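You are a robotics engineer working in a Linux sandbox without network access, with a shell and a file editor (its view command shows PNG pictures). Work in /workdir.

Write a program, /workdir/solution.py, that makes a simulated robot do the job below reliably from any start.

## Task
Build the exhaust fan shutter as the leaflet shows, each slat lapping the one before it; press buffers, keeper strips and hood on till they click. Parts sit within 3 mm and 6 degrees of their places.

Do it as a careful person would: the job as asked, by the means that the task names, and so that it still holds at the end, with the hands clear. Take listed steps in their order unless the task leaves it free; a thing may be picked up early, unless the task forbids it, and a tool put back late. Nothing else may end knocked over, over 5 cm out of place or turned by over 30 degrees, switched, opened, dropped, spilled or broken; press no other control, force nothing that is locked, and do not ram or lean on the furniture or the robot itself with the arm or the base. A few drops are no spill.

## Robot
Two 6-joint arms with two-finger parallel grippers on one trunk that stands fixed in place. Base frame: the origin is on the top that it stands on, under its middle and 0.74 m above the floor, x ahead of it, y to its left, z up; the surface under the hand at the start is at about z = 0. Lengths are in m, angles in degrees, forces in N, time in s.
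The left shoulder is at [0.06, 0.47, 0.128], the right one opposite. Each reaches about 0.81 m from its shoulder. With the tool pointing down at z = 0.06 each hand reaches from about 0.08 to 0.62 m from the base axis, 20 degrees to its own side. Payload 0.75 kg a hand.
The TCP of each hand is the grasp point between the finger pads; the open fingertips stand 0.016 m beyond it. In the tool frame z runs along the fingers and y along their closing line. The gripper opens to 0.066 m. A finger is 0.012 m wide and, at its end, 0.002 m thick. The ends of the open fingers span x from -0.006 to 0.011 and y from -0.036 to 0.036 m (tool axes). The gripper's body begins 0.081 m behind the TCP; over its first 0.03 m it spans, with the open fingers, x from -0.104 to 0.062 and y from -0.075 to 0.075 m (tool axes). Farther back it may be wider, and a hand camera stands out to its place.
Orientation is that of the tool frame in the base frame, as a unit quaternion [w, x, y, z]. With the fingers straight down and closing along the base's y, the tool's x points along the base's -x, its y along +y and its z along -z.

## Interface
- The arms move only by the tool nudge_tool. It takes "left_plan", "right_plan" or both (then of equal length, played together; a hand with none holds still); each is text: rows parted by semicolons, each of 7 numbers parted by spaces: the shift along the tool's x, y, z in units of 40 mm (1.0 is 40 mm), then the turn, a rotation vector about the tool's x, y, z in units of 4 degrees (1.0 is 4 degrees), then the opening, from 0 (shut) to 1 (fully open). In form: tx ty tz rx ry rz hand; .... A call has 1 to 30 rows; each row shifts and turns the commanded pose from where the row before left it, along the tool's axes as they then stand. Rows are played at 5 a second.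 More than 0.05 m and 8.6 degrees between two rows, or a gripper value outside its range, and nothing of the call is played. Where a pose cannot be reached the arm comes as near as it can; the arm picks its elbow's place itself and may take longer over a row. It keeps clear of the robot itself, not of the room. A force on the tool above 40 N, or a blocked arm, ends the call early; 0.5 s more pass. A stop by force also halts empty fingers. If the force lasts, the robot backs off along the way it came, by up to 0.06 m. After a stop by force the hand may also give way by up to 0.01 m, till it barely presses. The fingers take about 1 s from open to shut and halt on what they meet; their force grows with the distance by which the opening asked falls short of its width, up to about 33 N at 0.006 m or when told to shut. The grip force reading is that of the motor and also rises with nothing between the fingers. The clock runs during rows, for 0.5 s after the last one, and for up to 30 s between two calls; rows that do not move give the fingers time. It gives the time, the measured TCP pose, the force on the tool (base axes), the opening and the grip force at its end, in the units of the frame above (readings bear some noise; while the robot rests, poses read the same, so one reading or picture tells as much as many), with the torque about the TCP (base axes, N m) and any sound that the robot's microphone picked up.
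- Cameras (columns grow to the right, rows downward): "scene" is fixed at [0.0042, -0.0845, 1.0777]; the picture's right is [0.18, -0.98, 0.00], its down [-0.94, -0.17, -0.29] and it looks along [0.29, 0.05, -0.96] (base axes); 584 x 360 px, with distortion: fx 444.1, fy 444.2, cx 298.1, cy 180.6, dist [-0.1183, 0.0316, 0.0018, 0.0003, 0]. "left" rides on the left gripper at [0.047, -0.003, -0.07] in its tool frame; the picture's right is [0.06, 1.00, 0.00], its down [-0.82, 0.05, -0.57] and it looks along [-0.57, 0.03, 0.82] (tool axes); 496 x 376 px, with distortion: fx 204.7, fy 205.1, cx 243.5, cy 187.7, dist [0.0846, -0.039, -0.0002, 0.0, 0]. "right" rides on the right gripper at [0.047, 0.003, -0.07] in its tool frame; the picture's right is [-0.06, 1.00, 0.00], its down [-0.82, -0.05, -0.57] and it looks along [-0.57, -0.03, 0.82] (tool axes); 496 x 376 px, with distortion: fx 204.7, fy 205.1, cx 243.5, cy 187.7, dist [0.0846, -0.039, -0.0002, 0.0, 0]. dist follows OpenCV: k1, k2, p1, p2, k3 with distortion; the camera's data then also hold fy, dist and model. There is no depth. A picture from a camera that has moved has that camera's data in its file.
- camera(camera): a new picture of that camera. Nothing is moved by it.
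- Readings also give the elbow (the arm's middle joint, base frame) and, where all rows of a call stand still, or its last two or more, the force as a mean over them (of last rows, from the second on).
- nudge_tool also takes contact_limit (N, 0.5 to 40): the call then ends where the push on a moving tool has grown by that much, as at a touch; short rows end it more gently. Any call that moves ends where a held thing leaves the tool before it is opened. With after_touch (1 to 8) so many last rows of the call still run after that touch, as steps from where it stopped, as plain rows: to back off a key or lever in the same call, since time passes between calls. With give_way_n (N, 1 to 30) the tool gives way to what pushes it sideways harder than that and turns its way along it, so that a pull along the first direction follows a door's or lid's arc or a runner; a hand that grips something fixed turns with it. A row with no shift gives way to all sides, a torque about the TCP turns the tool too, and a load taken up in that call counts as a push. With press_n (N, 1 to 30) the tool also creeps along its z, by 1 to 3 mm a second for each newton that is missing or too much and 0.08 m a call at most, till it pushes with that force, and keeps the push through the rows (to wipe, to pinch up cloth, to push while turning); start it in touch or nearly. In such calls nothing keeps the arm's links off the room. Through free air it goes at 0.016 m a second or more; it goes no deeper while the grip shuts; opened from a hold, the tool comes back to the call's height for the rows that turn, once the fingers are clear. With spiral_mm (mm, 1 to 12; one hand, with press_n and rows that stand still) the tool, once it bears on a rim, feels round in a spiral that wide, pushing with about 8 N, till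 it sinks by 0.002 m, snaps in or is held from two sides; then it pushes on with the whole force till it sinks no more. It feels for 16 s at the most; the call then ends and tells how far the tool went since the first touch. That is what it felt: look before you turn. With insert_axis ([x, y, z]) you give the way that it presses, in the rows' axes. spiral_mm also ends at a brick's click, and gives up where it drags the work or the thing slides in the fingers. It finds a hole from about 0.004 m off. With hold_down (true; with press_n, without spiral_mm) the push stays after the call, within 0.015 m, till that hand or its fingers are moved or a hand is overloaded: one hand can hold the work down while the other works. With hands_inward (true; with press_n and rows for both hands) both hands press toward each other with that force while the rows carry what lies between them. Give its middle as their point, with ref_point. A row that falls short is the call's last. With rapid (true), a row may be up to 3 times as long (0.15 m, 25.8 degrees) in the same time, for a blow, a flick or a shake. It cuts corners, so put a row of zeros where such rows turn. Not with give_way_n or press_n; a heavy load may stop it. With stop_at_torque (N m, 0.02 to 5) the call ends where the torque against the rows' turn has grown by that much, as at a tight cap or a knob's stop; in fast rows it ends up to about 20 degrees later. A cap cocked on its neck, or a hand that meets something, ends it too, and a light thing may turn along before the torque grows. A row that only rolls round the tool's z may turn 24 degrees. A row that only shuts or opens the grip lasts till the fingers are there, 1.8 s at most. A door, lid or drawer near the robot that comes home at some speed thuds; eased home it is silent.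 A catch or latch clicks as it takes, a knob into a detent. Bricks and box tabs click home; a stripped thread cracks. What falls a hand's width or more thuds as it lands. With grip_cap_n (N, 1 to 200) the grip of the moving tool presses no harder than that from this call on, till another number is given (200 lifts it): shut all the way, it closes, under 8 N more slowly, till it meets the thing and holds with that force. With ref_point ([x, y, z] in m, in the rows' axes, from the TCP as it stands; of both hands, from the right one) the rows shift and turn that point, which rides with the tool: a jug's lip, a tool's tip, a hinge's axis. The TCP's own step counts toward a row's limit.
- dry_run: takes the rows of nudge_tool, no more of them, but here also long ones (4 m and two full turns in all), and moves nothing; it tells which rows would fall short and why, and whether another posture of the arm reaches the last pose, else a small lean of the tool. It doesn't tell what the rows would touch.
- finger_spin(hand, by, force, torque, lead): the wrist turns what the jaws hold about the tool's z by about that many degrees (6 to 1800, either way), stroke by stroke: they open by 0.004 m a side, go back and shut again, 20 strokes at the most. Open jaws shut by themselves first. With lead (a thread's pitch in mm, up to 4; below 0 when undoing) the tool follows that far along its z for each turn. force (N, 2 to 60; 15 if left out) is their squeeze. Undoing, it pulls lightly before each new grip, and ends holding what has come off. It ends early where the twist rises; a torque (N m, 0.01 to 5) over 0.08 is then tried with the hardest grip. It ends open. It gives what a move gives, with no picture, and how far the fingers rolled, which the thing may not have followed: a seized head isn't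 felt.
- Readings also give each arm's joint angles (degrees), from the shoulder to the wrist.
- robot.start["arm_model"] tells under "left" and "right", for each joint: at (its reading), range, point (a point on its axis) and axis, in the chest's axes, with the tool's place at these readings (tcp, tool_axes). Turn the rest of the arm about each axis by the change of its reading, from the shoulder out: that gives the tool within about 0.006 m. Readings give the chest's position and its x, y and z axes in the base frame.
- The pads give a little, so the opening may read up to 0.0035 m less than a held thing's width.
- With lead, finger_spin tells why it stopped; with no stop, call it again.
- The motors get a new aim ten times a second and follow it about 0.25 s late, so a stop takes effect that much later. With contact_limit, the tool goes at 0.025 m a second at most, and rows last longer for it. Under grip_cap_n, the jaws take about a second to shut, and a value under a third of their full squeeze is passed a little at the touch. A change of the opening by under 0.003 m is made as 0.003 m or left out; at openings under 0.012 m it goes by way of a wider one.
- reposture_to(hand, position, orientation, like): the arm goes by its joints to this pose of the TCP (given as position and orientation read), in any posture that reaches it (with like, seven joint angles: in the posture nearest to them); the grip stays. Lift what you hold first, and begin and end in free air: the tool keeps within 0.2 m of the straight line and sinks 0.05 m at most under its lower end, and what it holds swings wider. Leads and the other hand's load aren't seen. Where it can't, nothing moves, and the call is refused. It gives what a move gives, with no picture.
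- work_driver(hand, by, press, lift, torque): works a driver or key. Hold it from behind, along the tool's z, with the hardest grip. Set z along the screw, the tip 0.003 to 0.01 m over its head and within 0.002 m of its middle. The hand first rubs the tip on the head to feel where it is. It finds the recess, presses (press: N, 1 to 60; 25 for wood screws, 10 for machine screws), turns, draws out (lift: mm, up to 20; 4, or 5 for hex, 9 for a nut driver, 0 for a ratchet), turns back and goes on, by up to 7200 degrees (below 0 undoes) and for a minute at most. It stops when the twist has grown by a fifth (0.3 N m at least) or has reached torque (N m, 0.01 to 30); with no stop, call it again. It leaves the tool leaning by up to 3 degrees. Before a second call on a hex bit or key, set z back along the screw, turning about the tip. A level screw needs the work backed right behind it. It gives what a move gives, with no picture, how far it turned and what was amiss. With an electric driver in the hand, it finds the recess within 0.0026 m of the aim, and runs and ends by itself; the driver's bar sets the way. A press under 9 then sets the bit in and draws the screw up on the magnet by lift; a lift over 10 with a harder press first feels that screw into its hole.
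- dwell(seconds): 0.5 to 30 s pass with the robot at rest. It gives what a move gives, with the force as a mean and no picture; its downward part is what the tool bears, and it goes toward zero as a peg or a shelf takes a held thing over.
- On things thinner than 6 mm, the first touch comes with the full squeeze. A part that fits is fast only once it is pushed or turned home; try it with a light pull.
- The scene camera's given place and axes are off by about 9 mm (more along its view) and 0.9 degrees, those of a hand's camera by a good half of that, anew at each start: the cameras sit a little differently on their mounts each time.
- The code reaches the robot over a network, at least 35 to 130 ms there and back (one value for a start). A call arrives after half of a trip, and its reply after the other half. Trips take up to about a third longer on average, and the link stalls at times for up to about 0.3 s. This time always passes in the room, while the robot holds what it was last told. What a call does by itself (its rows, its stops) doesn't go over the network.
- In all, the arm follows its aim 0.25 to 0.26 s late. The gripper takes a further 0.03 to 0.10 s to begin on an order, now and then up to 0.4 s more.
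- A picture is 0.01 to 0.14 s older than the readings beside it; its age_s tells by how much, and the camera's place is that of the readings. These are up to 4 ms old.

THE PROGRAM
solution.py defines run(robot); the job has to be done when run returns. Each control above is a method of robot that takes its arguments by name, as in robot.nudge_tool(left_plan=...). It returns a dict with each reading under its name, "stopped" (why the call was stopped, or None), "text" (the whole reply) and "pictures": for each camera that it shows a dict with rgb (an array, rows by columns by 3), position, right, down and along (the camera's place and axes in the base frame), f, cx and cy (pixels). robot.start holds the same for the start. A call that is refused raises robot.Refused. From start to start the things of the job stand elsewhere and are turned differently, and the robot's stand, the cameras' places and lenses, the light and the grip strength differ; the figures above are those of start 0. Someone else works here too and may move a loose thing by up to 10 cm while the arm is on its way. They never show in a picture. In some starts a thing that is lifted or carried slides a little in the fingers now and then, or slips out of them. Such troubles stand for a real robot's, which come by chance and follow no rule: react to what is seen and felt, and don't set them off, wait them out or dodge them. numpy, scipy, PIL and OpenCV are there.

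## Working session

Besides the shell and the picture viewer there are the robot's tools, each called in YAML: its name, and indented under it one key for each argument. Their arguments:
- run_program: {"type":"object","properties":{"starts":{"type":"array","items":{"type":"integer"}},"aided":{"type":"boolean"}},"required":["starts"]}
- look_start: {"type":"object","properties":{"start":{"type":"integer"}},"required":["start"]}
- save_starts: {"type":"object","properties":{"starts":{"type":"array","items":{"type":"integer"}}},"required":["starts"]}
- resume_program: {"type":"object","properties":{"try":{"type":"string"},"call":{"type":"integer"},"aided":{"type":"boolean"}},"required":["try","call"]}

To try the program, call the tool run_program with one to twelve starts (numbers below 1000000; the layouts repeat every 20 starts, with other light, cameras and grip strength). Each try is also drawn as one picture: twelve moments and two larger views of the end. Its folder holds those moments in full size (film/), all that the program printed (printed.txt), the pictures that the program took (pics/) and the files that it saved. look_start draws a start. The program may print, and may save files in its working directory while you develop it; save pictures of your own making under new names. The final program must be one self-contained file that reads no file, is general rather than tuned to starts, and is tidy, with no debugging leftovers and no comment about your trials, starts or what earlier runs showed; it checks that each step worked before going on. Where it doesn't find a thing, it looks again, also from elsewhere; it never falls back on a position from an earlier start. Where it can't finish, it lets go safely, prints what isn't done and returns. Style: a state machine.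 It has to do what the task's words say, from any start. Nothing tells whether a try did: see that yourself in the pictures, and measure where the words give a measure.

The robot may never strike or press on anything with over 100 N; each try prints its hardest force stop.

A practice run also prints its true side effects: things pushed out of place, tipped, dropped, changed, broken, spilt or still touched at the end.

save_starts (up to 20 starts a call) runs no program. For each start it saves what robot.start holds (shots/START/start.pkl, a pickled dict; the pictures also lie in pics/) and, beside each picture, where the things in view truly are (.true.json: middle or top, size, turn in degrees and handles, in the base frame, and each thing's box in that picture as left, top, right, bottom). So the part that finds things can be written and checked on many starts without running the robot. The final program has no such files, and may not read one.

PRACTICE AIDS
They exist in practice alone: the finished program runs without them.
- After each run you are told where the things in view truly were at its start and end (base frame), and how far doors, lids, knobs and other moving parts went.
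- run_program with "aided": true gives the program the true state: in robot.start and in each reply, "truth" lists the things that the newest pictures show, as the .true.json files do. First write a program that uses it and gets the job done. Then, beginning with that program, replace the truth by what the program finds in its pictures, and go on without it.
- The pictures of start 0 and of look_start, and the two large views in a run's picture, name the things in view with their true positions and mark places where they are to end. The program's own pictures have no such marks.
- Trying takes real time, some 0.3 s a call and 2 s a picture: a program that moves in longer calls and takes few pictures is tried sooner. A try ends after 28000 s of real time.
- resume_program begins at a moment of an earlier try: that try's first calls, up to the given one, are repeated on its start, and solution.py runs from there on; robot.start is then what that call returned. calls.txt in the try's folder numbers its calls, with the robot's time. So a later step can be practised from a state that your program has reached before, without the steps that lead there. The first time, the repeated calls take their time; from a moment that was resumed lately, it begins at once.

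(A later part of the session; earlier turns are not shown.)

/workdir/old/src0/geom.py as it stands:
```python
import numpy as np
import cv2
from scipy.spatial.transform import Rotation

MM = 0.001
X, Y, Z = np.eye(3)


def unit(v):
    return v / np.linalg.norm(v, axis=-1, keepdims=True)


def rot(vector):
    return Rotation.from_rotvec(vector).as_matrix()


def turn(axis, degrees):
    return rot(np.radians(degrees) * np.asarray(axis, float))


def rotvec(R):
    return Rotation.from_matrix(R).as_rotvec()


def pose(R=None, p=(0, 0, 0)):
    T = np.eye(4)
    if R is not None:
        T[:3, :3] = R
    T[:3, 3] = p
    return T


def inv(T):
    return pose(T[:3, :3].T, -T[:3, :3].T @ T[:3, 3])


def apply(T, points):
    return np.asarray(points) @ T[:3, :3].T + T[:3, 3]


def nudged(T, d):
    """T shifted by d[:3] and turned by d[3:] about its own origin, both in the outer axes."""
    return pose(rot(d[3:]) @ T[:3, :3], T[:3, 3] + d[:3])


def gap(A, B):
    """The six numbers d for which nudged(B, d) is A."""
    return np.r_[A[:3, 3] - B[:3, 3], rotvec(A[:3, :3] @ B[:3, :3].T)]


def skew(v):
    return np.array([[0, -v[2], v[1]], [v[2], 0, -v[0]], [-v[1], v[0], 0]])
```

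```bash
cd /workdir; ls; wc -l src/*.py; cat runs/019_start0/detail.txt | head -120
```

```text
__pycache__
cal_frame.py
dev.py
exp1.py
exp2.py
exp3.py
fits.pkl
gather.py
grab.py
harness.py
lib0.py
models.py
off.py
old
pics
plot.py
runs
shots
solution.py
src
start0
store
t1.py
t2.py
t3.py
t4.py
t5.py
t6.py
t7.py
t8.py
t9.py
v
vis0.py
   99 src/body.py
   80 src/geom.py
  211 src/hand.py
  441 src/job.py
   53 src/kin.py
  107 src/parts.py
  234 src/plan.py
  106 src/scene.py
   96 src/seek.py
  101 src/shape.py
  191 src/view.py
   82 src/world.py
 1801 total
0 STATE begin frame 0 t=0.0 real=0
2 STATE survey frame 0 t=5.6 real=5
23 STATE find frame 0 t=33.1 real=49
23   leads [(0.61, [0.326, 0.107]), (0.49, [0.323, 0.083]), (0.38, [0.326, 0.287]), (0.37, [0.275, 0.272]), (0.35, [0.329, 0.263])]
24   vantage left 6.14 (0, 0, 27, 0, np.float64(0.22))
26   examine frame 0.525 96 [68. 50. 92. 50.] W0.92 m0.92 w0.85 c0.99 s0.7 n739
26   vantage left 6.14 (0, 0, 27, 0, np.float64(0.22))
28   examine frame 0.514 96 [58. 51. 89. 47.] W0.89 m0.90 w0.85 c0.97 s2.8 n595
28   sight frame W0.90 m0.90 w0.84 c0.97 s0.6 n602 [-0.2  0.5 -0.2  0.5 -0.1 -0. ]
28 STATE calibrate frame 0 t=47.7 real=72
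28   vantage left 3.57 (0, 0, 27, 0, np.float64(0.25))
30   sight frame W0.89 m0.89 w0.79 c0.97 s0.2 n574 [ 0.1  0.1 -0.1  0.  -0.   0. ]
30   vantage left 3.21 (-20, 0, 27, 0, np.float64(0.19))
32   sight frame W0.92 m0.92 w0.87 c0.98 s0.7 n796 [ 0.6 -0.3  0.9 -0.1  0.1 -0. ]
32   vantage left 2.71 (0, 0, 27, 0, np.float64(0.19))
34   sight frame W0.91 m0.92 w0.82 c0.99 s0.4 n794 [ 0.1  0.4  0.1  0.   0.1 -0. ]
34   vantage left 4.27 (45, 0, 27, 0, np.float64(0.22))
36   sight frame W0.94 m0.93 w0.88 c1.00 s0.5 n660 [-0.2 -0.4 -0.2 -0.   0.1 -0. ]
37   vantage right 4.54 (20, 15, 27, 0, np.float64(0.19))
39   sight frame W0.88 m0.87 w0.80 c1.00 s1.8 n622 [ -9.8 -14.4  -7.5   0.5   4.9  -3.7]
39   vantage right 4.21 (20, 15, 27, 0, np.float64(0.19))
41   sight frame W0.88 m0.86 w0.80 c1.00 s1.0 n734 [-1.6  0.8  2.3  0.7  0.2  0. ]
41   vantage right 5.05 (0, -15, 27, 20, np.float64(0.19))
43   sight frame W0.87 m0.86 w0.75 c1.00 s0.7 n822 [-0.1 -1.  -0.2  0.2  0.3  0.1]
43   vantage right 4.94 (-45, 15, 27, 0, np.float64(0.19))
45   sight frame W0.89 m0.87 w0.82 c0.99 s0.3 n769 [-0.2 -0.  -0.1 -0.  -0.   0.1]
45 STATE pick frame 0 t=95.5 real=139
45   pick left 1.5 1 0 0 0.013 sunk 0
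49   sight frame W0.88 m0.90 w0.75 c0.97 s0.3 n468 [-0.   0.   0.1  0.1 -0.1 -0. ]
51       lower 38.4 [-0.63  0.6  38.43 -0.2   0.04  0.1 ] F [0.7 0.2 0.9]
52       lower 34.3 [ 0.27 -0.16 34.28 -0.4  -0.17  0.09] F [0.9 0.7 1.5]
53       lower 29.5 [-0.24  0.68 29.48  0.22  0.31  0.18] F [-0.2  0.4  1.4]
54       lower 25.9 [ 0.08  0.47 25.95  0.24  0.54  0.18] F [ 0.1  1.1 -0.1]
55       lower 21.9 [ 0.57 -0.12 21.94  0.24  0.76  0.07] F [0.3 1.3 1.7]
56       lower 16.9 [-0.03  0.96 16.95  0.12  0.65  0.16] F [ 0.2 -0.2  0.8]
57       lower 12.5 [-0.14  0.9  12.55 -0.41  0.19 -0.3 ] F [-0.3  0.1  0.2]
58       lower 7.23 [-0.35 -0.31  7.25 -0.55  0.33  0.26] F [0.8 0.1 1.7]
59       lower 3.62 [-0.31  0.06  3.63 -0.11  0.2  -0.21] F [ 1.  -0.9  1.3]
60       lower -1.76 [-1.17  0.74 -1.72  0.35  0.59 -0.22] F [-1.   1.3  0.4]
61   grip 19.8 20
63   held W0.87 m0.88 w0.74 c1.00 s0.5 n270 [ 0.9 -0.1 -0.3  0.7 -0.9  0.2]
63 STATE route frame 0 t=126.5 real=187
63   route 0 12.2
63 STATE set_down frame 0 t=126.5 real=187
67       lower 15.3 [-0.21  0.05 15.3   0.   -0.35 -0.13] F [ 0.1 -0.7 -4.3]
68       lower 13.2 [-0.34  0.29 13.19 -0.03 -0.37 -0.14] F [ 0.5  0.2 -3.7]
69       lower 10.5 [ 0.03  0.68 10.5  -0.41 -0.08 -0.24] F [ 0.6 -1.4  0.1]
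70       lower 10.2 [ 0.2   0.82 10.18 -0.45 -0.1  -0.23] F [-0.1  0.2  0.5]
71       lower 8.64 [ 0.4   0.93  8.6  -0.66 -0.04 -0.07] F [0.8 0.8 2.9]
72       lower 8.27 [ 0.39  1.1   8.19 -1.17 -0.5  -0.09] F [0.9 1.4 9.7]
76 STATE find frame 0 t=152.0 real=238
76   leads [(0.37, [0.287, 0.266]), (0.37, [0.338, 0.254]), (0.32, [0.629, -0.049]), (0.28, [0.587, 0.35]), (0.27, [0.17, 0.086])]
76   vantage left 6.14 (0, 0, 27, 0, np.float64(0.22))
78   examine frame 0.543 90 [45. 82. 44. 58.] W0.82 m0.88 w0.78 c0.98 s4.6 n600
78   vantage left 6.14 (0, 0, 27, 0, np.float64(0.22))
80   examine frame 0.617 90 [50. 89. 48. 67.] W0.89 m0.90 w0.84 c0.98 s3.0 n643
80   sight frame W0.86 m0.90 w0.81 c0.98 s4.0 n599 [ 0.3 -0.5  1.9 -1.  -0.2 -0. ]
80 STATE calibrate frame 0 t=165.6 real=261
80   vantage left 3.57 (0, 0, 27, 0, np.float64(0.25))
82   sight frame W0.91 m0.91 w0.86 c0.99 s2.1 n676 [-0.  -1.   0.9 -0.5 -0.   0. ]
82   vantage left 3.64 (-20, 0, 27, 0, np.float64(0.22))
84   sight frame W0.88 m0.89 w0.85 c0.98 s3.3 n613 [-0.  -0.9  1.2 -0.8  0.  -0. ]
84   vantage left 3.14 (0, 0, 27, 0, np.float64(0.22))
86   sight frame W0.91 m0.92 w0.89 c0.98 s2.8 n596 [ 0.4 -1.   0.6 -0.8 -0.1 -0. ]
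86   vantage left 4.27 (-45, 0, 27, 0, np.float64(0.22))
89   sight frame W0.93 m0.94 w0.90 c0.98 s1.8 n675 [ 0.2 -0.7  0.6 -0.5  0.  -0.1]
91   vantage right 2.71 (0, 0, 27, 0, np.float64(0.19))
93   sight frame W0.88 m0.89 w0.84 c0.99 s3.0 n767 [ 0.1 -2.3  1.2 -1.1 -0.1 -0.1]
93   vantage right 3.21 (20, 0, 27, 0, np.float64(0.19))
95   sight frame W0.82 m0.85 w0.73 c0.99 s3.8 n740 [-0.1 -0.9  0.8 -1.  -0.1 -0. ]
95   vantage right 3.71 (0, -15, 27, 0, np.float64(0.19))
98   sight frame W0.84 m0.83 w0.77 c0.97 s2.3 n740 [ 0.3 -0.6  1.1 -0.7 -0.1 -0.1]
98   vantage right 4.33 (-45, 0, 27, 0, np.float64(0.22))
100   sight frame W0.84 m0.86 w0.73 c1.00 s3.0 n661 [-0.5 -0.6  0.3 -0.6 -0.2  0.2]
100 STATE next_part frame 0 t=221.6 real=331
100 STATE find insect screen 0 t=221.6 real=331
100   leads [(0.6, [0.329, -0.139]), (0.27, [0.272, -0.169])]
100   vantage right 2.71 (0, 0, 27, 0, np.float64(0.19))
102   examine insect screen 0.345 126 [50. 42.] W0.50 m0.60 w0.31 c0.73 s4.8 n441
102   vantage right 3.21 (20, 0, 27, 0, np.float64(0.19))
104   examine insect screen 0.416 126 [42. 42.] W0.42 m0.43 w0.27 c0.57 s1.9 n443
104   vantage right 2.71 (0, 0, 27, 0, np.float64(0.19))
106   examine insect screen 0.365 132 [42. 43.] W0.43 m0.46 w0.31 c0.55 s1.9 n309
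106   vantage right 3.21 (20, 0, 27, 0, np.float64(0.19))
108   examine insect screen 0.425 126 [42. 42.] W0.42 m0.46 w0.32 c0.45 s1.2 n409
108   vantage right 3.84 (45, 0, 27, 0, np.float64(0.19))
110   examine insect screen 0.313 30 [48. 52.] W0.52 m0.58 w0.47 c0.65 s4.6 n399
110   vantage right 4.27 (45, 0, 27, 0, np.float64(0.22))
112   examine insect screen 0.362 126 [50. 48.] W0.50 m0.52 w0.40 c0.57 s1.2 n371
112 PRINT insect screen, find: not found
112 STATE recover insect screen 0 t=251.0 real=373
115 STATE survey insect screen 0 t=254.6 real=377
137 STATE find insect screen 0 t=286.9 real=426
137   leads [(0.43, [0.338, -0.136]), (0.28, [0.359, -0.1]), (0.28, [0.32, -0.1])]
137   vantage right 2.71 (0, 0, 27, 0, np.float64(0.19))
139   examine insect screen 0.319 120 [43. 45.] W0.45 m0.45 w0.32 c0.64 s2.7 n451
139   vantage right 2.71 (0, 0, 27, 0, np.float64(0.19))
141   examine insect screen 0.384 120 [41. 42.] W0.42 m0.49 w0.29 c0.45 s2.2 n503
141   vantage right 2.71 (0, 0, 27, 0, np.float64(0.19))
143   examine insect screen 0.379 126 [35. 35.] W0.35 m0.45 w0.27 c0.43 s4.4 n421
143   vantage right 2.71 (0, 0, 27, 0, np.float64(0.19))
145   examine insect screen 0.412 126 [42. 41.] W0.42 m0.45 w0.27 c0.55 s2.1 n460
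145   vantage right 2.71 (0, 0, 27, 0, np.float64(0.19))
147   examine insect screen 0.298 120 [54. 45.] W0.54 m0.70 w0.40 c0.69 s5.8 n436
147   vantage right 2.71 (0, 0, 27, 0, np.float64(0.19))
149   examine insect screen 0.387 126 [47. 50.] W0.50 m0.54 w0.40 c0.55 s2.1 n438
149   vantage right 3.84 (45, 0, 27, 0, np.float64(0.19))
151   examine insect screen 0.316 30 [46. 52.] W0.52 m0.58 w0.44 c0.69 s4.5 n403
151   vantage right 4.27 (45, 0, 27, 0, np.float64(0.22))
153   examine insect screen 0.364 126 [50. 49.] W0.50 m0.51 w0.40 c0.57 s1.3 n367
153 PRINT insect screen, find: not found
153 STATE recover insect screen 0 t=323.4 real=486
156 STATE survey insect screen 0 t=327.1 real=491
178 STATE find insect screen 0 t=358.9 real=537
178   leads [(0.39, [0.335, -0.133]), (0.35, [0.356, -0.148]), (0.35, [0.362, -0.115]), (0.33, [0.362, -0.178])]
178   vantage right 2.71 (0, 0, 27, 0, np.float64(0.19))
180   examine insect screen 0.31 126 [41. 40.] W0.41 m0.42 w0.28 c0.70 s4.0 n504
180   vantage right 3.21 (20, 0, 27, 0, np.float64(0.19))
182   examine insect screen 0.41 126 [41. 41.] W0.41 m0.42 w0.26 c0.56 s1.7 n468
182   vantage right 2.71 (0, 0, 27, 0, np.float64(0.19))
```

```bash
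cd /workdir; cat src/geom.py src/kin.py src/shape.py
```

```text
import itertools
from types import SimpleNamespace

import cv2
import numpy as np
from scipy.linalg import block_diag, eigh
from scipy.ndimage import minimum_filter1d
from scipy.spatial.transform import Rotation

MM = 0.001
X, Y, Z = np.eye(3)


def unit(v):
    return v / np.linalg.norm(v, axis=-1, keepdims=True)


def rot(vector):
    return Rotation.from_rotvec(vector).as_matrix()


def turn(axis, degrees):
    return rot(np.radians(degrees) * np.asarray(axis, float))


def rotvec(R):
    return Rotation.from_matrix(R).as_rotvec()


def pose(R=None, p=(0, 0, 0)):
    T = np.eye(4)
    if R is not None:
        T[:3, :3] = R
    T[:3, 3] = p
    return T


def inv(T):
    return pose(T[:3, :3].T, -T[:3, :3].T @ T[:3, 3])


def apply(T, points):
    return np.asarray(points) @ T[:3, :3].T + T[:3, 3]


def nudged(T, d):
    """T shifted by d[:3] and turned by d[3:] about its own origin, both in the outer axes."""
    return pose(rot(d[3:]) @ T[:3, :3], T[:3, 3] + d[:3])


def gap(A, B):
    """The six numbers d for which nudged(B, d) is A."""
    return np.r_[A[:3, 3] - B[:3, 3], rotvec(A[:3, :3] @ B[:3, :3].T)]


def skew(v):
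    return np.array([[0, -v[2], v[1]], [v[2], 0, -v[0]], [-v[1], v[0], 0]])


def raised(T, height):
    return pose(p=(0, 0, height)) @ T


def angle(a, b):
    """The angle between two directions, in degrees."""
    return np.degrees(np.arccos(np.clip(unit(a) @ unit(b), -1, 1)))


def heading(T):
    """The direction of a pose's x axis seen from above, in degrees."""
    return np.degrees(np.arctan2(T[1, 0], T[0, 0]))


def wrap(degrees):
    return (degrees + 180) % 360 - 180


def note(*words):  #DEV
    note.out(*words)  #DEV
note.out = lambda *words: None  #DEV
from src.geom import *

JOINTS = [0, 1, 3, 4, 5, 6]
DOWN = np.diag([-1.0, 1.0, -1.0])


class Chain:
    """An arm's joints as the robot describes them. Angles are in radians."""

    def __init__(self, model, chest):
        self.zero = np.radians(model["at"])[JOINTS]
        self.range = np.radians(model["range"])[JOINTS]
        self.points = np.array(model["point"])[JOINTS] + chest
        self.axes = unit(np.array(model["axis"])[JOINTS])
        self.cross = np.array([skew(a) for a in self.axes])
        self.tool = pose(Rotation.from_matrix(np.array(model["tool_axes"]).T).as_matrix(), np.array(model["tcp"]) + chest)

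    def links(self, q):
        """The tool's pose, and a point and the direction of each joint's axis."""
        R, p, points, axes = np.eye(3), np.zeros(3), [], []
        for turned, point, axis, K in zip(q - self.zero, self.points, self.axes, self.cross):
            points.append(R @ point + p)
            axes.append(R @ axis)
            R = R @ (np.eye(3) + np.sin(turned) * K + (1 - np.cos(turned)) * K @ K)
            p = points[-1] - R @ point
        return pose(R, p) @ self.tool, np.array(points), np.array(axes)

    def forward(self, q):
        return self.links(q)[0]

    def jacobian(self, q):
        T, points, axes = self.links(q)
        return np.c_[np.cross(axes, T[:3, 3] - points), axes].T

    def inverse(self, T, q):
        """The joint angles near q that bring the tool to T, or None."""
        weight = np.array([1, 1, 1, 0.2, 0.2, 0.2])
        for _ in range(25):
            now, points, axes = self.links(q)
            miss = gap(T, now) * weight
            if np.abs(miss).max() < 1e-6:
                return q
            J = np.c_[np.cross(axes, now[:3, 3] - points), axes].T * weight[:, None]
            step = np.linalg.solve(J.T @ J + 1e-6 * np.eye(6), J.T @ miss)
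            q = q + step * min(1, 0.5 / np.abs(step).max())
        return None

    def weight_torque(self, q):
        """The torque of the arm's own weight about each joint."""
        T, p, axes = self.links(q)
        masses = [(1, (p[1] + p[2]) / 2, 0.8), (2, (p[2] + p[3]) / 2, 0.35), (3, (p[3] + p[4]) / 2, 0.35),
                  (5, T[:3, 3] - 0.11 * T[:3, 2], 0.7)]
        return sum((np.arange(6) <= link) * (axes * np.cross(at - p, -9.81 * kg * Z)).sum(1) for link, at, kg in masses)
from src.geom import *


def prism(axis, low, high, profile, tint):
    """A convex profile, given in the two axes that follow `axis`, drawn out along it. Lengths are in mm."""
    profile = np.array(profile, float)
    n = len(profile)
    corners = np.zeros((2 * n, 3))
    corners[:, [(axis + 1) % 3, (axis + 2) % 3]] = np.tile(profile, (2, 1))
    corners[:, axis] = np.repeat(sorted((low, high)), n)
    corners *= MM
    along, i = np.eye(3)[axis], np.arange(n)
    normals = unit(np.cross(corners[(i + 1) % n] - corners[i], along))
    normals *= np.sign(((corners[i] - corners.mean(0)) * normals).sum(1))[:, None]
    normals = np.vstack([normals, -along, along])
    edges = np.vstack([np.c_[i, (i + 1) % n, i, [n] * n], np.c_[n + i, n + (i + 1) % n, i, [n + 1] * n],
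                       np.c_[i, n + i, i, (i - 1) % n]])
    return SimpleNamespace(corners=corners, normals=normals, levels=(corners @ normals.T).max(0), edges=edges, tint=tint)


def box(x0, x1, y0, y1, z0, z1, tint):
    return prism(2, z0, z1, [(x0, y0), (x1, y0), (x1, y1), (x0, y1)], tint)


def rod(axis, low, high, a, b, radius, tint, sides=12):
    around = np.arange(sides) * 2 * np.pi / sides
    radius *= (1 + 1 / np.cos(np.pi / sides)) / 2
    return prism(axis, low, high, np.c_[a + radius * np.cos(around), b + radius * np.sin(around)], tint)


def moved(solid, T):
    corners, normals = apply(T, solid.corners), solid.normals @ T[:3, :3].T
    return SimpleNamespace(corners=corners, normals=normals, levels=(corners @ normals.T).max(0), edges=solid.edges, tint=solid.tint)


class Shape:
    """A thing's form as a union of convex solids, with what is needed to foretell its edges in a picture."""

    def __init__(self, solids, spacing=4.0):
        self.spacing = spacing
        faces = max(len(s.levels) for s in solids)
        self.tint = solids[0].tint
        self.tints = np.array([s.tint for s in solids] + [""])
        self.normals = np.array([np.resize(s.normals, (faces, 3)) for s in solids])
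        self.levels = np.array([np.resize(s.levels, faces) for s in solids])
        self.corners = np.vstack([s.corners for s in solids])
        self.low = np.array([s.corners.min(0) for s in solids])
        self.high = np.array([s.corners.max(0) for s in solids])
        self.heads, self.tails = (np.vstack([s.corners[s.edges[:, k]] for s in solids]) for k in (0, 1))
        self.faces = [np.vstack([s.normals[s.edges[:, k]] for s in solids]) for k in (2, 3)]
        self.owner = np.concatenate([[i] * len(s.edges) for i, s in enumerate(solids)])

    def clearance(self, points):
        """Roughly how far outside the shape each point lies; below zero inside it."""
        near = np.all((self.low < points.max(0) + 0.01) & (self.high > points.min(0) - 0.01), 1)
        if not near.any():
            return np.full(len(points), 0.01)
        return (self.normals[near] @ points.T - self.levels[near, :, None]).max(1).min(0)

    def cast(self, eye, rays, shrink=0.0):
        """For each ray: how far along it the shape is met, which solid is met, and the normal there."""
        with np.errstate(all="ignore"):
            a, b = (self.low + min(shrink, 0) - eye) / rays[:, None], (self.high - min(shrink, 0) - eye) / rays[:, None]
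            ray, solid = np.nonzero(np.minimum(a, b).max(2) <= np.maximum(a, b).min(2))
            slope = np.einsum("nkj,nj->nk", self.normals[solid], rays[ray])
            reach = (self.levels - shrink - self.normals @ eye)[solid] / slope
        enter = np.where(slope < 0, reach, -np.inf)
        face, enter, leave = enter.argmax(1), enter.max(1), np.where(slope >= 0, reach, np.inf).min(1)
        hits = np.nonzero((enter < leave) & (enter > 0))[0]
        hits = hits[np.argsort(-enter[hits])]
        depth, met, normal = np.full(len(rays), 9.0), np.full(len(rays), -1), np.zeros((len(rays), 3))
        depth[ray[hits]], met[ray[hits]] = enter[hits], solid[hits]
        normal[ray[hits]] = self.normals[solid[hits], face[hits]]
        return depth, met, normal

    def edges(self, eye, spacing):
        """Points on the edges that show from `eye`, about `spacing` radians apart.

        Returns the points, the way across each edge (one radian long, outward at a rim), and whether it is a rim:
        a place where the shape's own tint ends."""
        front = [((eye - self.heads) * n).sum(1) > 0 for n in self.faces]
        sharp = (self.faces[0] * self.faces[1]).sum(1) < 0.8
        edge = np.nonzero((front[0] != front[1]) | (front[0] & front[1] & sharp))[0]
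        span, sight = self.tails - self.heads, (self.tails + self.heads) / 2 - eye
        length = (np.linalg.norm(np.cross(span, sight), axis=1) / (sight * sight).sum(1))[edge]
        count = np.floor(length / spacing + edge * 0.618 % 1).astype(int)
        edge = np.repeat(edge, count)
        share = (np.arange(len(edge)) - np.repeat(np.cumsum(count) - count, count) + 0.5) / np.repeat(count, count)
        points = self.heads[edge] + span[edge] * share[:, None]
        rays = points - eye
        across = unit(np.cross(rays, span[edge])) * np.linalg.norm(rays, axis=1)[:, None]
        sides = [rays - 0.003 * across, rays + 0.003 * across]
        (depth0, met0, normal0), (depth1, met1, normal1) = (self.cast(eye, s) for s in sides)
        step = np.abs(((sides[0] * depth0[:, None] - sides[1] * depth1[:, None]) * normal0).sum(1)) > 1.2 * MM
        tint0, tint1 = self.tints[met0], self.tints[met1]
        shows = (self.cast(eye, rays, 0.05 * MM)[0] > 0.998) & ((met0 == self.owner[edge]) | (met1 == self.owner[edge]))
        shows &= ((normal0 * normal1).sum(1) < 0.8) | step | (tint0 != tint1)
        rim = (tint0 == self.tint) != (tint1 == self.tint)
        across[tint0 != self.tint] *= -1
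        self.last = (edge[shows], share[shows])  #DEV
        return points[shows], across[shows], rim[shows]
```

```bash
cd /workdir; cat src/view.py src/body.py src/world.py
```

```text
from src.shape import *

MAT_COLOUR = np.array([105.0, 120.0, 98.0])


def ramp(x, zero, one):
    return np.clip((x - zero) / (one - zero), 0, 1)


def colour_gain(rgb):
    """The factors that bring a camera's colours to those in which the tints below are given."""
    pixels = cv2.blur(rgb, (3, 3))[::3, ::3].reshape(-1, 3) + 1.0
    red, blue = np.log(pixels[:, 0] / pixels[:, 1]), np.log(pixels[:, 2] / pixels[:, 1])
    mat = (red < -0.05) & (red > -0.28) & (blue < -0.05) & (blue > -0.35) & (pixels[:, 1] > 60)
    return MAT_COLOUR / np.median(pixels[mat], 0) if mat.sum() > 300 else np.ones(3)


def leverage(jac):
    """Weights, 1 on average, that let a few short edges count as much as many long ones."""
    weight = np.ones(len(jac))
    for _ in range(2):
        share = ((jac @ np.linalg.inv((jac.T * weight) @ jac / len(jac) + 0.5 * np.eye(6))) * jac).sum(1) + 1e-6
        weight = np.clip(weight * share / (weight * share).mean(), 0.2, 8)
    return weight / weight.mean()


class View:
    """One picture of a hand's camera. Points and poses here are in the camera's own axes."""

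    def __init__(self, picture, gain):
        self.rgb = picture["rgb"]
        self.focal = np.array([picture["f"], picture["fy"]])
        self.centre = np.array([picture["cx"], picture["cy"]]) - 0.5
        self.dist = np.array(picture["dist"], float)
        self.image = cv2.GaussianBlur((self.rgb * gain).astype(np.float32), (0, 0), 0.6)
        self.free = np.zeros(self.rgb.shape[:2], np.uint8)
        self.free[3:-3, 3:-3] = 1
        self.maps, self.stance = {}, None

    @property
    def camera(self):
        """The camera's pose in the base frame, as well as it is known by now."""
        return self.stance.body.camera(self.stance.q)

    def project(self, points):
        x, y = (points[..., k] / np.maximum(points[..., 2], 1e-4) for k in (0, 1))
        r2 = np.minimum(x * x + y * y, 2.8)
        k1, k2, p1, p2, k3 = self.dist
        gain = 1 + r2 * (k1 + r2 * (k2 + r2 * k3)) + 2 * p1 * np.clip(y, -2, 2) + 2 * p2 * np.clip(x, -2, 2)
        pixels = np.stack([x * gain + p2 * r2, y * gain + p1 * r2], -1) * self.focal + self.centre
        return np.where(points[..., 2:] > 0.005, np.clip(pixels, -5000, 5000), -5000)

    def rays(self, pixels):
        K = np.array([[self.focal[0], 0, self.centre[0]], [0, self.focal[1], self.centre[1]], [0, 0, 1]])
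        flat = cv2.undistortPointsIter(np.array(pixels, float).reshape(-1, 1, 2), K, self.dist, None, None, (3, 30, 1e-9))
        return np.c_[flat[:, 0], np.ones(len(flat))]

    def hide(self, outline):
        points = np.linspace(outline, np.roll(outline, -1, 0), 4, endpoint=False, axis=1).reshape(-1, 3)
        cv2.fillPoly(self.free, [np.round(self.project(points)).astype(np.int32)], 0)

    @staticmethod
    def read(image, pixels, method=cv2.INTER_LINEAR):
        if pixels.size == 0:
            return np.zeros(pixels.shape[:-1] + image.shape[2:])
        grid = pixels.astype(np.float32).reshape(len(pixels), -1, 2)
        return cv2.remap(image, grid, None, method).reshape(pixels.shape[:-1] + image.shape[2:])

    def shows(self, pixels):
        return self.read(self.free, pixels, cv2.INTER_NEAREST) > 0

    def tint(self, name, blur=0.0):
        """How well each pixel fits a tint, from 0 to 1."""
        if (name, blur) not in self.maps:
            r, g, b = np.moveaxis(self.image, 2, 0)
            red, blue = np.log((r + 8) / (g + 8)), np.log((b + 8) / (g + 8))
            if blur:
                found = cv2.GaussianBlur(self.tint(name), (0, 0), blur)
            elif name == "pale":
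                found = ramp(red, -0.07, -0.02) * ramp(red, 0.19, 0.13) * ramp(g, 50, 75) * ramp(blue, -0.42, -0.32)
            elif name == "dark":
                found = ramp(red, 0.2, 0.13) * ramp(g, 170, 130) * ramp(blue, -0.22, -0.15)
                found = ramp(red, -0.10, -0.05) * np.maximum(found, ramp(g, 45, 32) * ramp(red, 0.7, 0.55))
            elif name == "black":
                found = ramp(g, 75, 50)
            elif name == "green":
                found = ramp(red, -0.24, -0.36)
            elif name == "mat":
                found = ramp(red, -0.03, -0.07) * ramp(red, -0.32, -0.26) * ramp(g, 30, 45)
            elif name == "red":
                found = ramp(red, 0.5, 0.8) * ramp(red + blue, 0.1, 0.35)
            else:
                found = ramp(red, 0.12, 0.18) * ramp(red, 0.62, 0.52) * ramp(blue, -0.25, -0.33)
            self.maps[name, blur] = found.astype(np.float32)
        return self.maps[name, blur]

    def edges(self, shape, T, blockers, spacing):
        """The edge points of a shape at T that nothing hides, in the shape's own axes."""
        points, across, rim = shape.edges(inv(T)[:3, 3], spacing / self.focal[0])
        seen = self.shows(self.project(apply(T, points)))
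        for other, place in blockers:
            eye = inv(place)[:3, 3]
            seen &= other.cast(eye, apply(inv(place) @ T, points) - eye, -0.7 * MM)[0] > 1
        return points[seen], across[seen] / self.focal[0], rim[seen]

    def search(self, shape, T, spread, blockers, rng):
        """A few shifts of T, drawn within the covariance `spread`, at which the rims part the tint from the rest."""
        points, across, rim = self.edges(shape, T, blockers, shape.spacing)
        if rim.sum() < 8:
            return []
        root = np.linalg.cholesky(spread + 1e-12 * np.eye(6))
        jac = self.jacobian(T, points[rim], across[rim])[0] @ root
        picks = np.searchsorted(np.cumsum(leverage(jac)), (np.arange(90) + 0.5) / 90 * len(jac))
        points, across, jac = points[rim][picks] @ T[:3, :3].T, across[rim][picks] @ T[:3, :3].T, jac[picks]
        draws = rng.normal(size=(1500, 6)) * rng.uniform(0.3, 1.5, (1500, 1))
        for blur in (4.0, 3.0, 2.0, 1.2, 1.2):
            shifts = draws @ root.T
            turned = Rotation.from_rotvec(shifts[:, 3:]).as_matrix().transpose(0, 2, 1)
            inner, outer = (self.project((points + s * (blur + 0.5) * across) @ turned + (T[:3, 3] + shifts[:, None, :3]))
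                            for s in (-1, 1))
            image = self.tint(shape.tint, blur * 0.7)
            contrast = (self.read(image, inner) - self.read(image, outer)) * (self.shows(inner) & self.shows(outer))
            best = np.argsort(0.006 * (draws ** 2).sum(1) - contrast.mean(1))
            kept = []
            for draw in draws[best[:150]]:
                if all(np.abs(jac @ (draw - other)).mean() > 0.7 * blur for other in kept) and len(kept) < 10:
                    kept.append(draw)
            local = np.linalg.cholesky(np.linalg.inv(jac.T @ jac / len(jac) / (0.6 * blur) ** 2 + 6 * np.eye(6)))
            draws = np.vstack([kept] + [k + rng.normal(size=(n, 6)) @ local.T * rng.uniform(0.3, 1, (n, 1))
                                        for k, n in zip(kept, (200, 120, 80) + (40,) * 7)])
        return [root @ draw for draw in kept[:3]]

    def jacobian(self, T, points, across):
        """How each edge moves across itself (px) as T is nudged; also its pixels and its normals there."""
        at = apply(T, points)
        pixels = self.project(at)
        along = unit(self.project(at + 1e-4 * unit(np.cross(at, across @ T[:3, :3].T))) - pixels)
        normals = along[:, ::-1] * (1, -1)
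        normals *= np.sign(((self.project(at + across @ T[:3, :3].T) - pixels) * normals).sum(1))[:, None]
        slope = np.stack([((self.project(at + 1e-5 * axis) - pixels) * normals).sum(1) / 1e-5 for axis in (X, Y, Z)], 1)
        return np.c_[slope, np.cross(at - T[:3, 3], slope)], pixels, normals

    def steps(self, pixels, normals, rim, tint, reach):
        """Where along each normal the colour makes a step, and how likely each step is the edge sought."""
        offsets = np.arange(-reach - 1, reach + 1.01, 0.5)
        line = pixels[:, None] + normals[:, None] * offsets[:, None]
        colours = sum(self.read(self.image, line + k * normals[:, None, ::-1] * (1, -1), cv2.INTER_CUBIC) for k in (-1, 0, 1)) / 3
        slope = np.linalg.norm(colours[:, 2:] - colours[:, :-2], axis=2)
        before, here, after = slope[:, :-2], slope[:, 1:-1], slope[:, 2:]
        peak = (here > before) & (here >= after) & self.shows(line[:, 2:-2])
        where = offsets[2:-2] + peak * 0.25 * (before - after) / np.minimum(before - 2 * here + after, -1e-6)
        weight = peak * ramp(here / (colours[:, 2:-2].mean(2) + 40), 0.025, 0.11)
        inside = self.read(self.tint(tint), line[:, 2:-2] - 1.8 * normals[:, None])
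        return where, weight * np.where(rim[:, None], 0.15 + 0.85 * inside, 1)

    def refine(self, shape, T0, spread, blockers, shift):
        """Pulls the shape's edges, from T0 nudged by `shift`, onto the picture's."""
        T, prior = nudged(T0, shift), np.linalg.inv(spread + 1e-12 * np.eye(6))
        scale = np.repeat([3 * MM, np.radians(3)], 3)
        for widths in ((2.5, 2.0, 1.5, 1.2), (1.2, 1.0, 0.8, 0.8)):
            points, across, rim = self.edges(shape, T, blockers, shape.spacing)
            if len(points) < 8:
                return None
            jac, pixels, normals = self.jacobian(T, points, across)
            where, weight = self.steps(pixels, normals, rim, shape.tint, 2 * widths[0] + 1)
            worth = leverage(jac * scale) * np.where(rim, 1, 0.6)
            step, pull = np.zeros(6), prior @ gap(T0, T)
            for width in widths:
                like = weight * np.exp(-0.5 * ((where - (jac @ step)[:, None]) / width) ** 2)
                total = like.sum(1)
                found, trust = (like * where).sum(1) / (total + 1e-9), total / (total + 0.15)
                weighted = jac.T * trust * worth / max(1, len(jac) / 50) / (0.6 * width) ** 2
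                step = np.linalg.solve(weighted @ jac + prior, weighted @ found + pull)
            alone = step + np.linalg.solve(weighted @ jac + 0.02 * prior, weighted @ (found - jac @ step))
            T, measured = nudged(T, step), nudged(T, alone)
        miss, worth = gap(T, T0), worth / worth.sum()
        close = np.minimum(1.15 * trust, 1) * np.exp(-0.5 * ((found - jac @ step) / 1.2) ** 2)
        inside = self.read(self.tint(shape.tint), pixels + normals * (jac @ step - 1.5)[:, None])
        slack = 0.3 * np.diag(scale ** -2)
        weakest = eigh((jac.T * worth * close) @ jac + slack, (jac.T * worth) @ jac + slack, eigvals_only=True)[0]
        return SimpleNamespace(T=T, measured=measured, information=weighted @ jac, count=len(jac), match=worth @ close,
                               weakest=weakest, colour=(worth * rim) @ inside / (worth @ rim + 1e-9),
                               strain=np.sqrt(miss @ prior @ miss))

    def fit(self, shape, T, spread, blockers=()):
        """The pose near T, within the covariance `spread`, at which the shape best explains the picture; or None."""
        shifts = [np.zeros(6)]
        if np.sqrt(np.trace(spread[:3, :3]) + 0.08 ** 2 * np.trace(spread[3:, 3:])) / T[2, 3] * self.focal[0] > 2:
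            shifts += self.search(shape, T, spread, blockers, np.random.default_rng(0))
        fits = [f for f in (self.refine(shape, T, spread, blockers, s) for s in shifts) if f]
        return max(fits, key=lambda f: 2 * f.match + f.weakest + f.colour - 0.01 * f.strain ** 2, default=None)
from src.kin import *
from src.view import *

FULL_OPENING = 0.066
TIP = 0.016
USUAL_LOAD = np.array([0, 4.5, 3, 0, 0, 0])
# Spread of an arm's unknown errors: joint offsets, give under its weight, place of its base, place of its camera.
ERROR_SPREAD = np.r_[np.radians([1.0, 1.5, 1.5, 3.0, 3.0, 3.0]), np.radians([0.3, 0.3, 1.0, 1.0]),
                     [3 * MM] * 3, np.radians([0.3] * 2), [1.2 * MM] * 3, np.radians([0.5] * 3)]


class Fingers:
    """The outline of the two open fingers in the tool's axes, in the manner of a Shape."""

    tint, spacing = "black", 4.0
    OUTLINE = np.array([(15.1, 14.4, -14), (8.8, 2.3, 16), (-0.95, 0, 16), (-17.65, 4.6, -30)]) * MM

    @classmethod
    def edges(cls, eye, spacing):
        share = np.linspace(0.07, 0.95, 16)[:, None]
        points, across = [], []
        for side in (-1, 1):
            outline = (cls.OUTLINE + Y * FULL_OPENING / 2) * (1, side, 1)
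            for head, tail in (outline[:2], outline[2:]):
                points.append(head + (tail - head) * share)
                rays = points[-1] - eye
                across.append(side * unit(np.cross(rays, tail - head)) * np.linalg.norm(rays, axis=1)[:, None])
        return np.vstack(points), np.vstack(across), np.ones(4 * len(share), bool)

    @classmethod
    def covers(cls, opening):
        """Closed outlines round all that the fingers and their knuckles hide from the camera."""
        finger = [(11, 2, 17.5), (9, -1, 17.5), (-2, -1, 17.5), (-10.3, 1, -6), (-18.7, 3, -30), (-27, 3, -54), (0, 0.5, -82),
                  (22, 27, -44), (16.4, 14.6, -14)]
        knuckle = [(32, 8, -51), (32.3, 19.5, -52), (30.5, 24.5, -54), (26, 27, -57), (22, 27.5, -60), (19, 29, -70),
                   (10, 34, -79), (10, 2, -79)]
        return [(np.array(outline) * MM + Y * opening / 2) * (1, side, 1) for outline in (finger, knuckle) for side in (-1, 1)]


class Body:
    """Where an arm's fingers and camera truly are, given its readings."""

    def __init__(self, start, side):
        self.side = side
        self.chain = Chain(start["arm_model"][side], start["chest position"])
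        self.gain = colour_gain(start["pictures"][side]["rgb"])
        self.told_mount = inv(self.read_pose(start)) @ self.told_camera(start["pictures"][side])
        self.mount = self.told_mount
        self.errors = np.zeros(len(ERROR_SPREAD))

    def read_pose(self, reply):
        w, x, y, z = reply[self.side + "_orientation"]
        return pose(Rotation.from_quat([x, y, z, w]).as_matrix(), reply[self.side + "_position"])

    @staticmethod
    def told_camera(picture):
        axes = np.c_[picture["right"], picture["down"], picture["along"]]
        return pose(Rotation.from_matrix(axes).as_matrix(), picture["position"])

    def joints(self, reply, T):
        """The joint angles of a reply, refined by the finer reading T of the tool's pose."""
        q = np.radians(reply[self.side + "_joint angles"])[JOINTS]
        weight = np.repeat([1 / (0.1 * MM), 1 / np.radians(0.04)], 3)
        J, miss = self.chain.jacobian(q) * weight[:, None], gap(T, self.chain.forward(q)) * weight
        return q + np.linalg.solve(J.T @ J + np.eye(6) / np.radians(0.1) ** 2, J.T @ miss)

    def find_fingers(self, picture):
        """Learns from the open fingers in a picture how the camera sits on the hand."""
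        view = View(picture, self.gain)
        found = view.fit(Fingers, inv(self.told_mount), np.diag(np.repeat([6 * MM, np.radians(0.3)], 3) ** 2))
        if found:
            self.mount = inv(found.T)
        return found

    def offsets(self, q, errors):
        return errors[:6] + np.r_[0, errors[6:10], 0] * (self.chain.weight_torque(q) - USUAL_LOAD)

    def ends(self, errors):
        base = nudged(pose(p=self.chain.points[1]), np.r_[errors[10:15], 0]) @ pose(p=-self.chain.points[1])
        return base, nudged(np.eye(4), errors[15:])

    def tool(self, q, errors=None):
        errors = self.errors if errors is None else errors
        base, hand = self.ends(errors)
        return base @ self.chain.forward(q + self.offsets(q, errors)) @ hand

    def camera(self, q, errors=None):
        return self.tool(q, errors) @ self.mount

    def view(self, picture, reply):
        """A picture as a View, with the stance of the arm that took it."""
        view = View(picture, self.gain)
        for outline in Fingers.covers(reply[self.side + "_gripper_width"]):
            view.hide(apply(inv(self.mount), outline))
        q = self.joints(reply, self.told_camera(picture) @ inv(self.told_mount))
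        camera = self.camera(q)
        slopes = np.array([gap(self.camera(q, self.errors + d), camera) for d in 1e-5 * np.eye(len(self.errors))]).T / 1e-5
        view.stance = SimpleNamespace(body=self, q=q, slopes=slopes)
        return view
from src.body import *

# What one picture's reckoned camera pose may be off by, however well the arm's errors are known.
VIEW_NOISE = np.diag(np.repeat([0.4 * MM, np.radians(0.12)], 3) ** 2)
SHAPE_NOISE = np.diag(np.repeat([0.3 * MM, np.radians(0.2)], 3) ** 2)


def spread(shift, height, tilt, yaw):
    """The covariance of a pose, from its uncertainties in mm and degrees."""
    return np.diag(np.r_[np.array([shift, shift, height]) * MM, np.radians([tilt, tilt, yaw])] ** 2)


def both(R):
    return np.kron(np.eye(2), R)


class Place:
    """Where a thing stands for as long as nothing moves it."""

    def __init__(self, T, doubt):
        self.T, self.guess, self.doubt, self.cov, self.slot = T, T, doubt, doubt, None


class World:
    """Estimates the arms' errors and the places of things together, from all that the cameras have seen."""

    def __init__(self, bodies):
        self.bodies, self.places, self.sightings = bodies, [], []
        self.cov = np.diag(np.tile(ERROR_SPREAD, len(bodies)) ** 2)

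    def columns(self, stance):
        return len(ERROR_SPREAD) * self.bodies.index(stance.body) + np.arange(len(ERROR_SPREAD))

    def model(self, stance, place):
        """A place's pose in the camera's axes, its slopes by the arm's errors and by the place, and its noise."""
        camera = stance.body.camera(stance.q)
        into = both(camera[:3, :3].T)
        lever = np.eye(6)
        lever[:3, 3:] = -skew(place.T[:3, 3] - camera[:3, 3])
        return inv(camera) @ place.T, np.c_[-into @ lever @ stance.slopes, into], into @ lever @ VIEW_NOISE @ lever.T @ into.T

    def expect(self, view, place):
        """A place's pose in the camera's axes, and the covariance of that."""
        T, slopes, noise = self.model(view.stance, place)
        columns = self.columns(view.stance)
        if place.slot is None:
            cov = block_diag(self.cov[np.ix_(columns, columns)], place.doubt)
        else:
            columns = np.r_[columns, place.slot]
            cov = self.cov[np.ix_(columns, columns)]
        return T, slopes @ cov @ slopes.T + noise

    def add(self, view, place, fit):
        if place.slot is None:
            place.slot = len(self.bodies) * len(ERROR_SPREAD) + 6 * len(self.places) + np.arange(6)
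            self.places.append(place)
        self.sightings.append((view.stance, place, fit))
        self.solve()

    def solve(self):
        count = len(self.bodies) * len(ERROR_SPREAD)
        for turn_number in range(5):
            normal = block_diag(np.diag(np.tile(ERROR_SPREAD, len(self.bodies)) ** -2), *(np.linalg.inv(p.doubt) for p in self.places))
            pull = normal @ np.concatenate([-b.errors for b in self.bodies] + [gap(p.guess, p.T) for p in self.places])
            for stance, place, fit in self.sightings:
                T, slopes, noise = self.model(stance, place)
                miss = gap(fit.measured, T)
                weight = np.linalg.solve(fit.information @ (noise + SHAPE_NOISE) + np.eye(6), fit.information)
                fit.chi = miss @ weight @ miss  #DEV
                if turn_number or fit is not self.sightings[-1][2]:
                    weight = weight / (1 + miss @ weight @ miss / 25)
                columns = np.r_[self.columns(stance), place.slot]
                normal[np.ix_(columns, columns)] += slopes.T @ weight @ slopes
                pull[columns] += slopes.T @ weight @ miss
            self.cov = np.linalg.inv(normal)
            step = self.cov @ pull
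            for body, part in zip(self.bodies, np.split(step[:count], len(self.bodies))):
                body.errors = body.errors + part
            for place in self.places:
                place.T, place.cov = nudged(place.T, step[place.slot]), self.cov[np.ix_(place.slot, place.slot)]
            if turn_number and np.abs(step).max() < 1e-3:
                break
```

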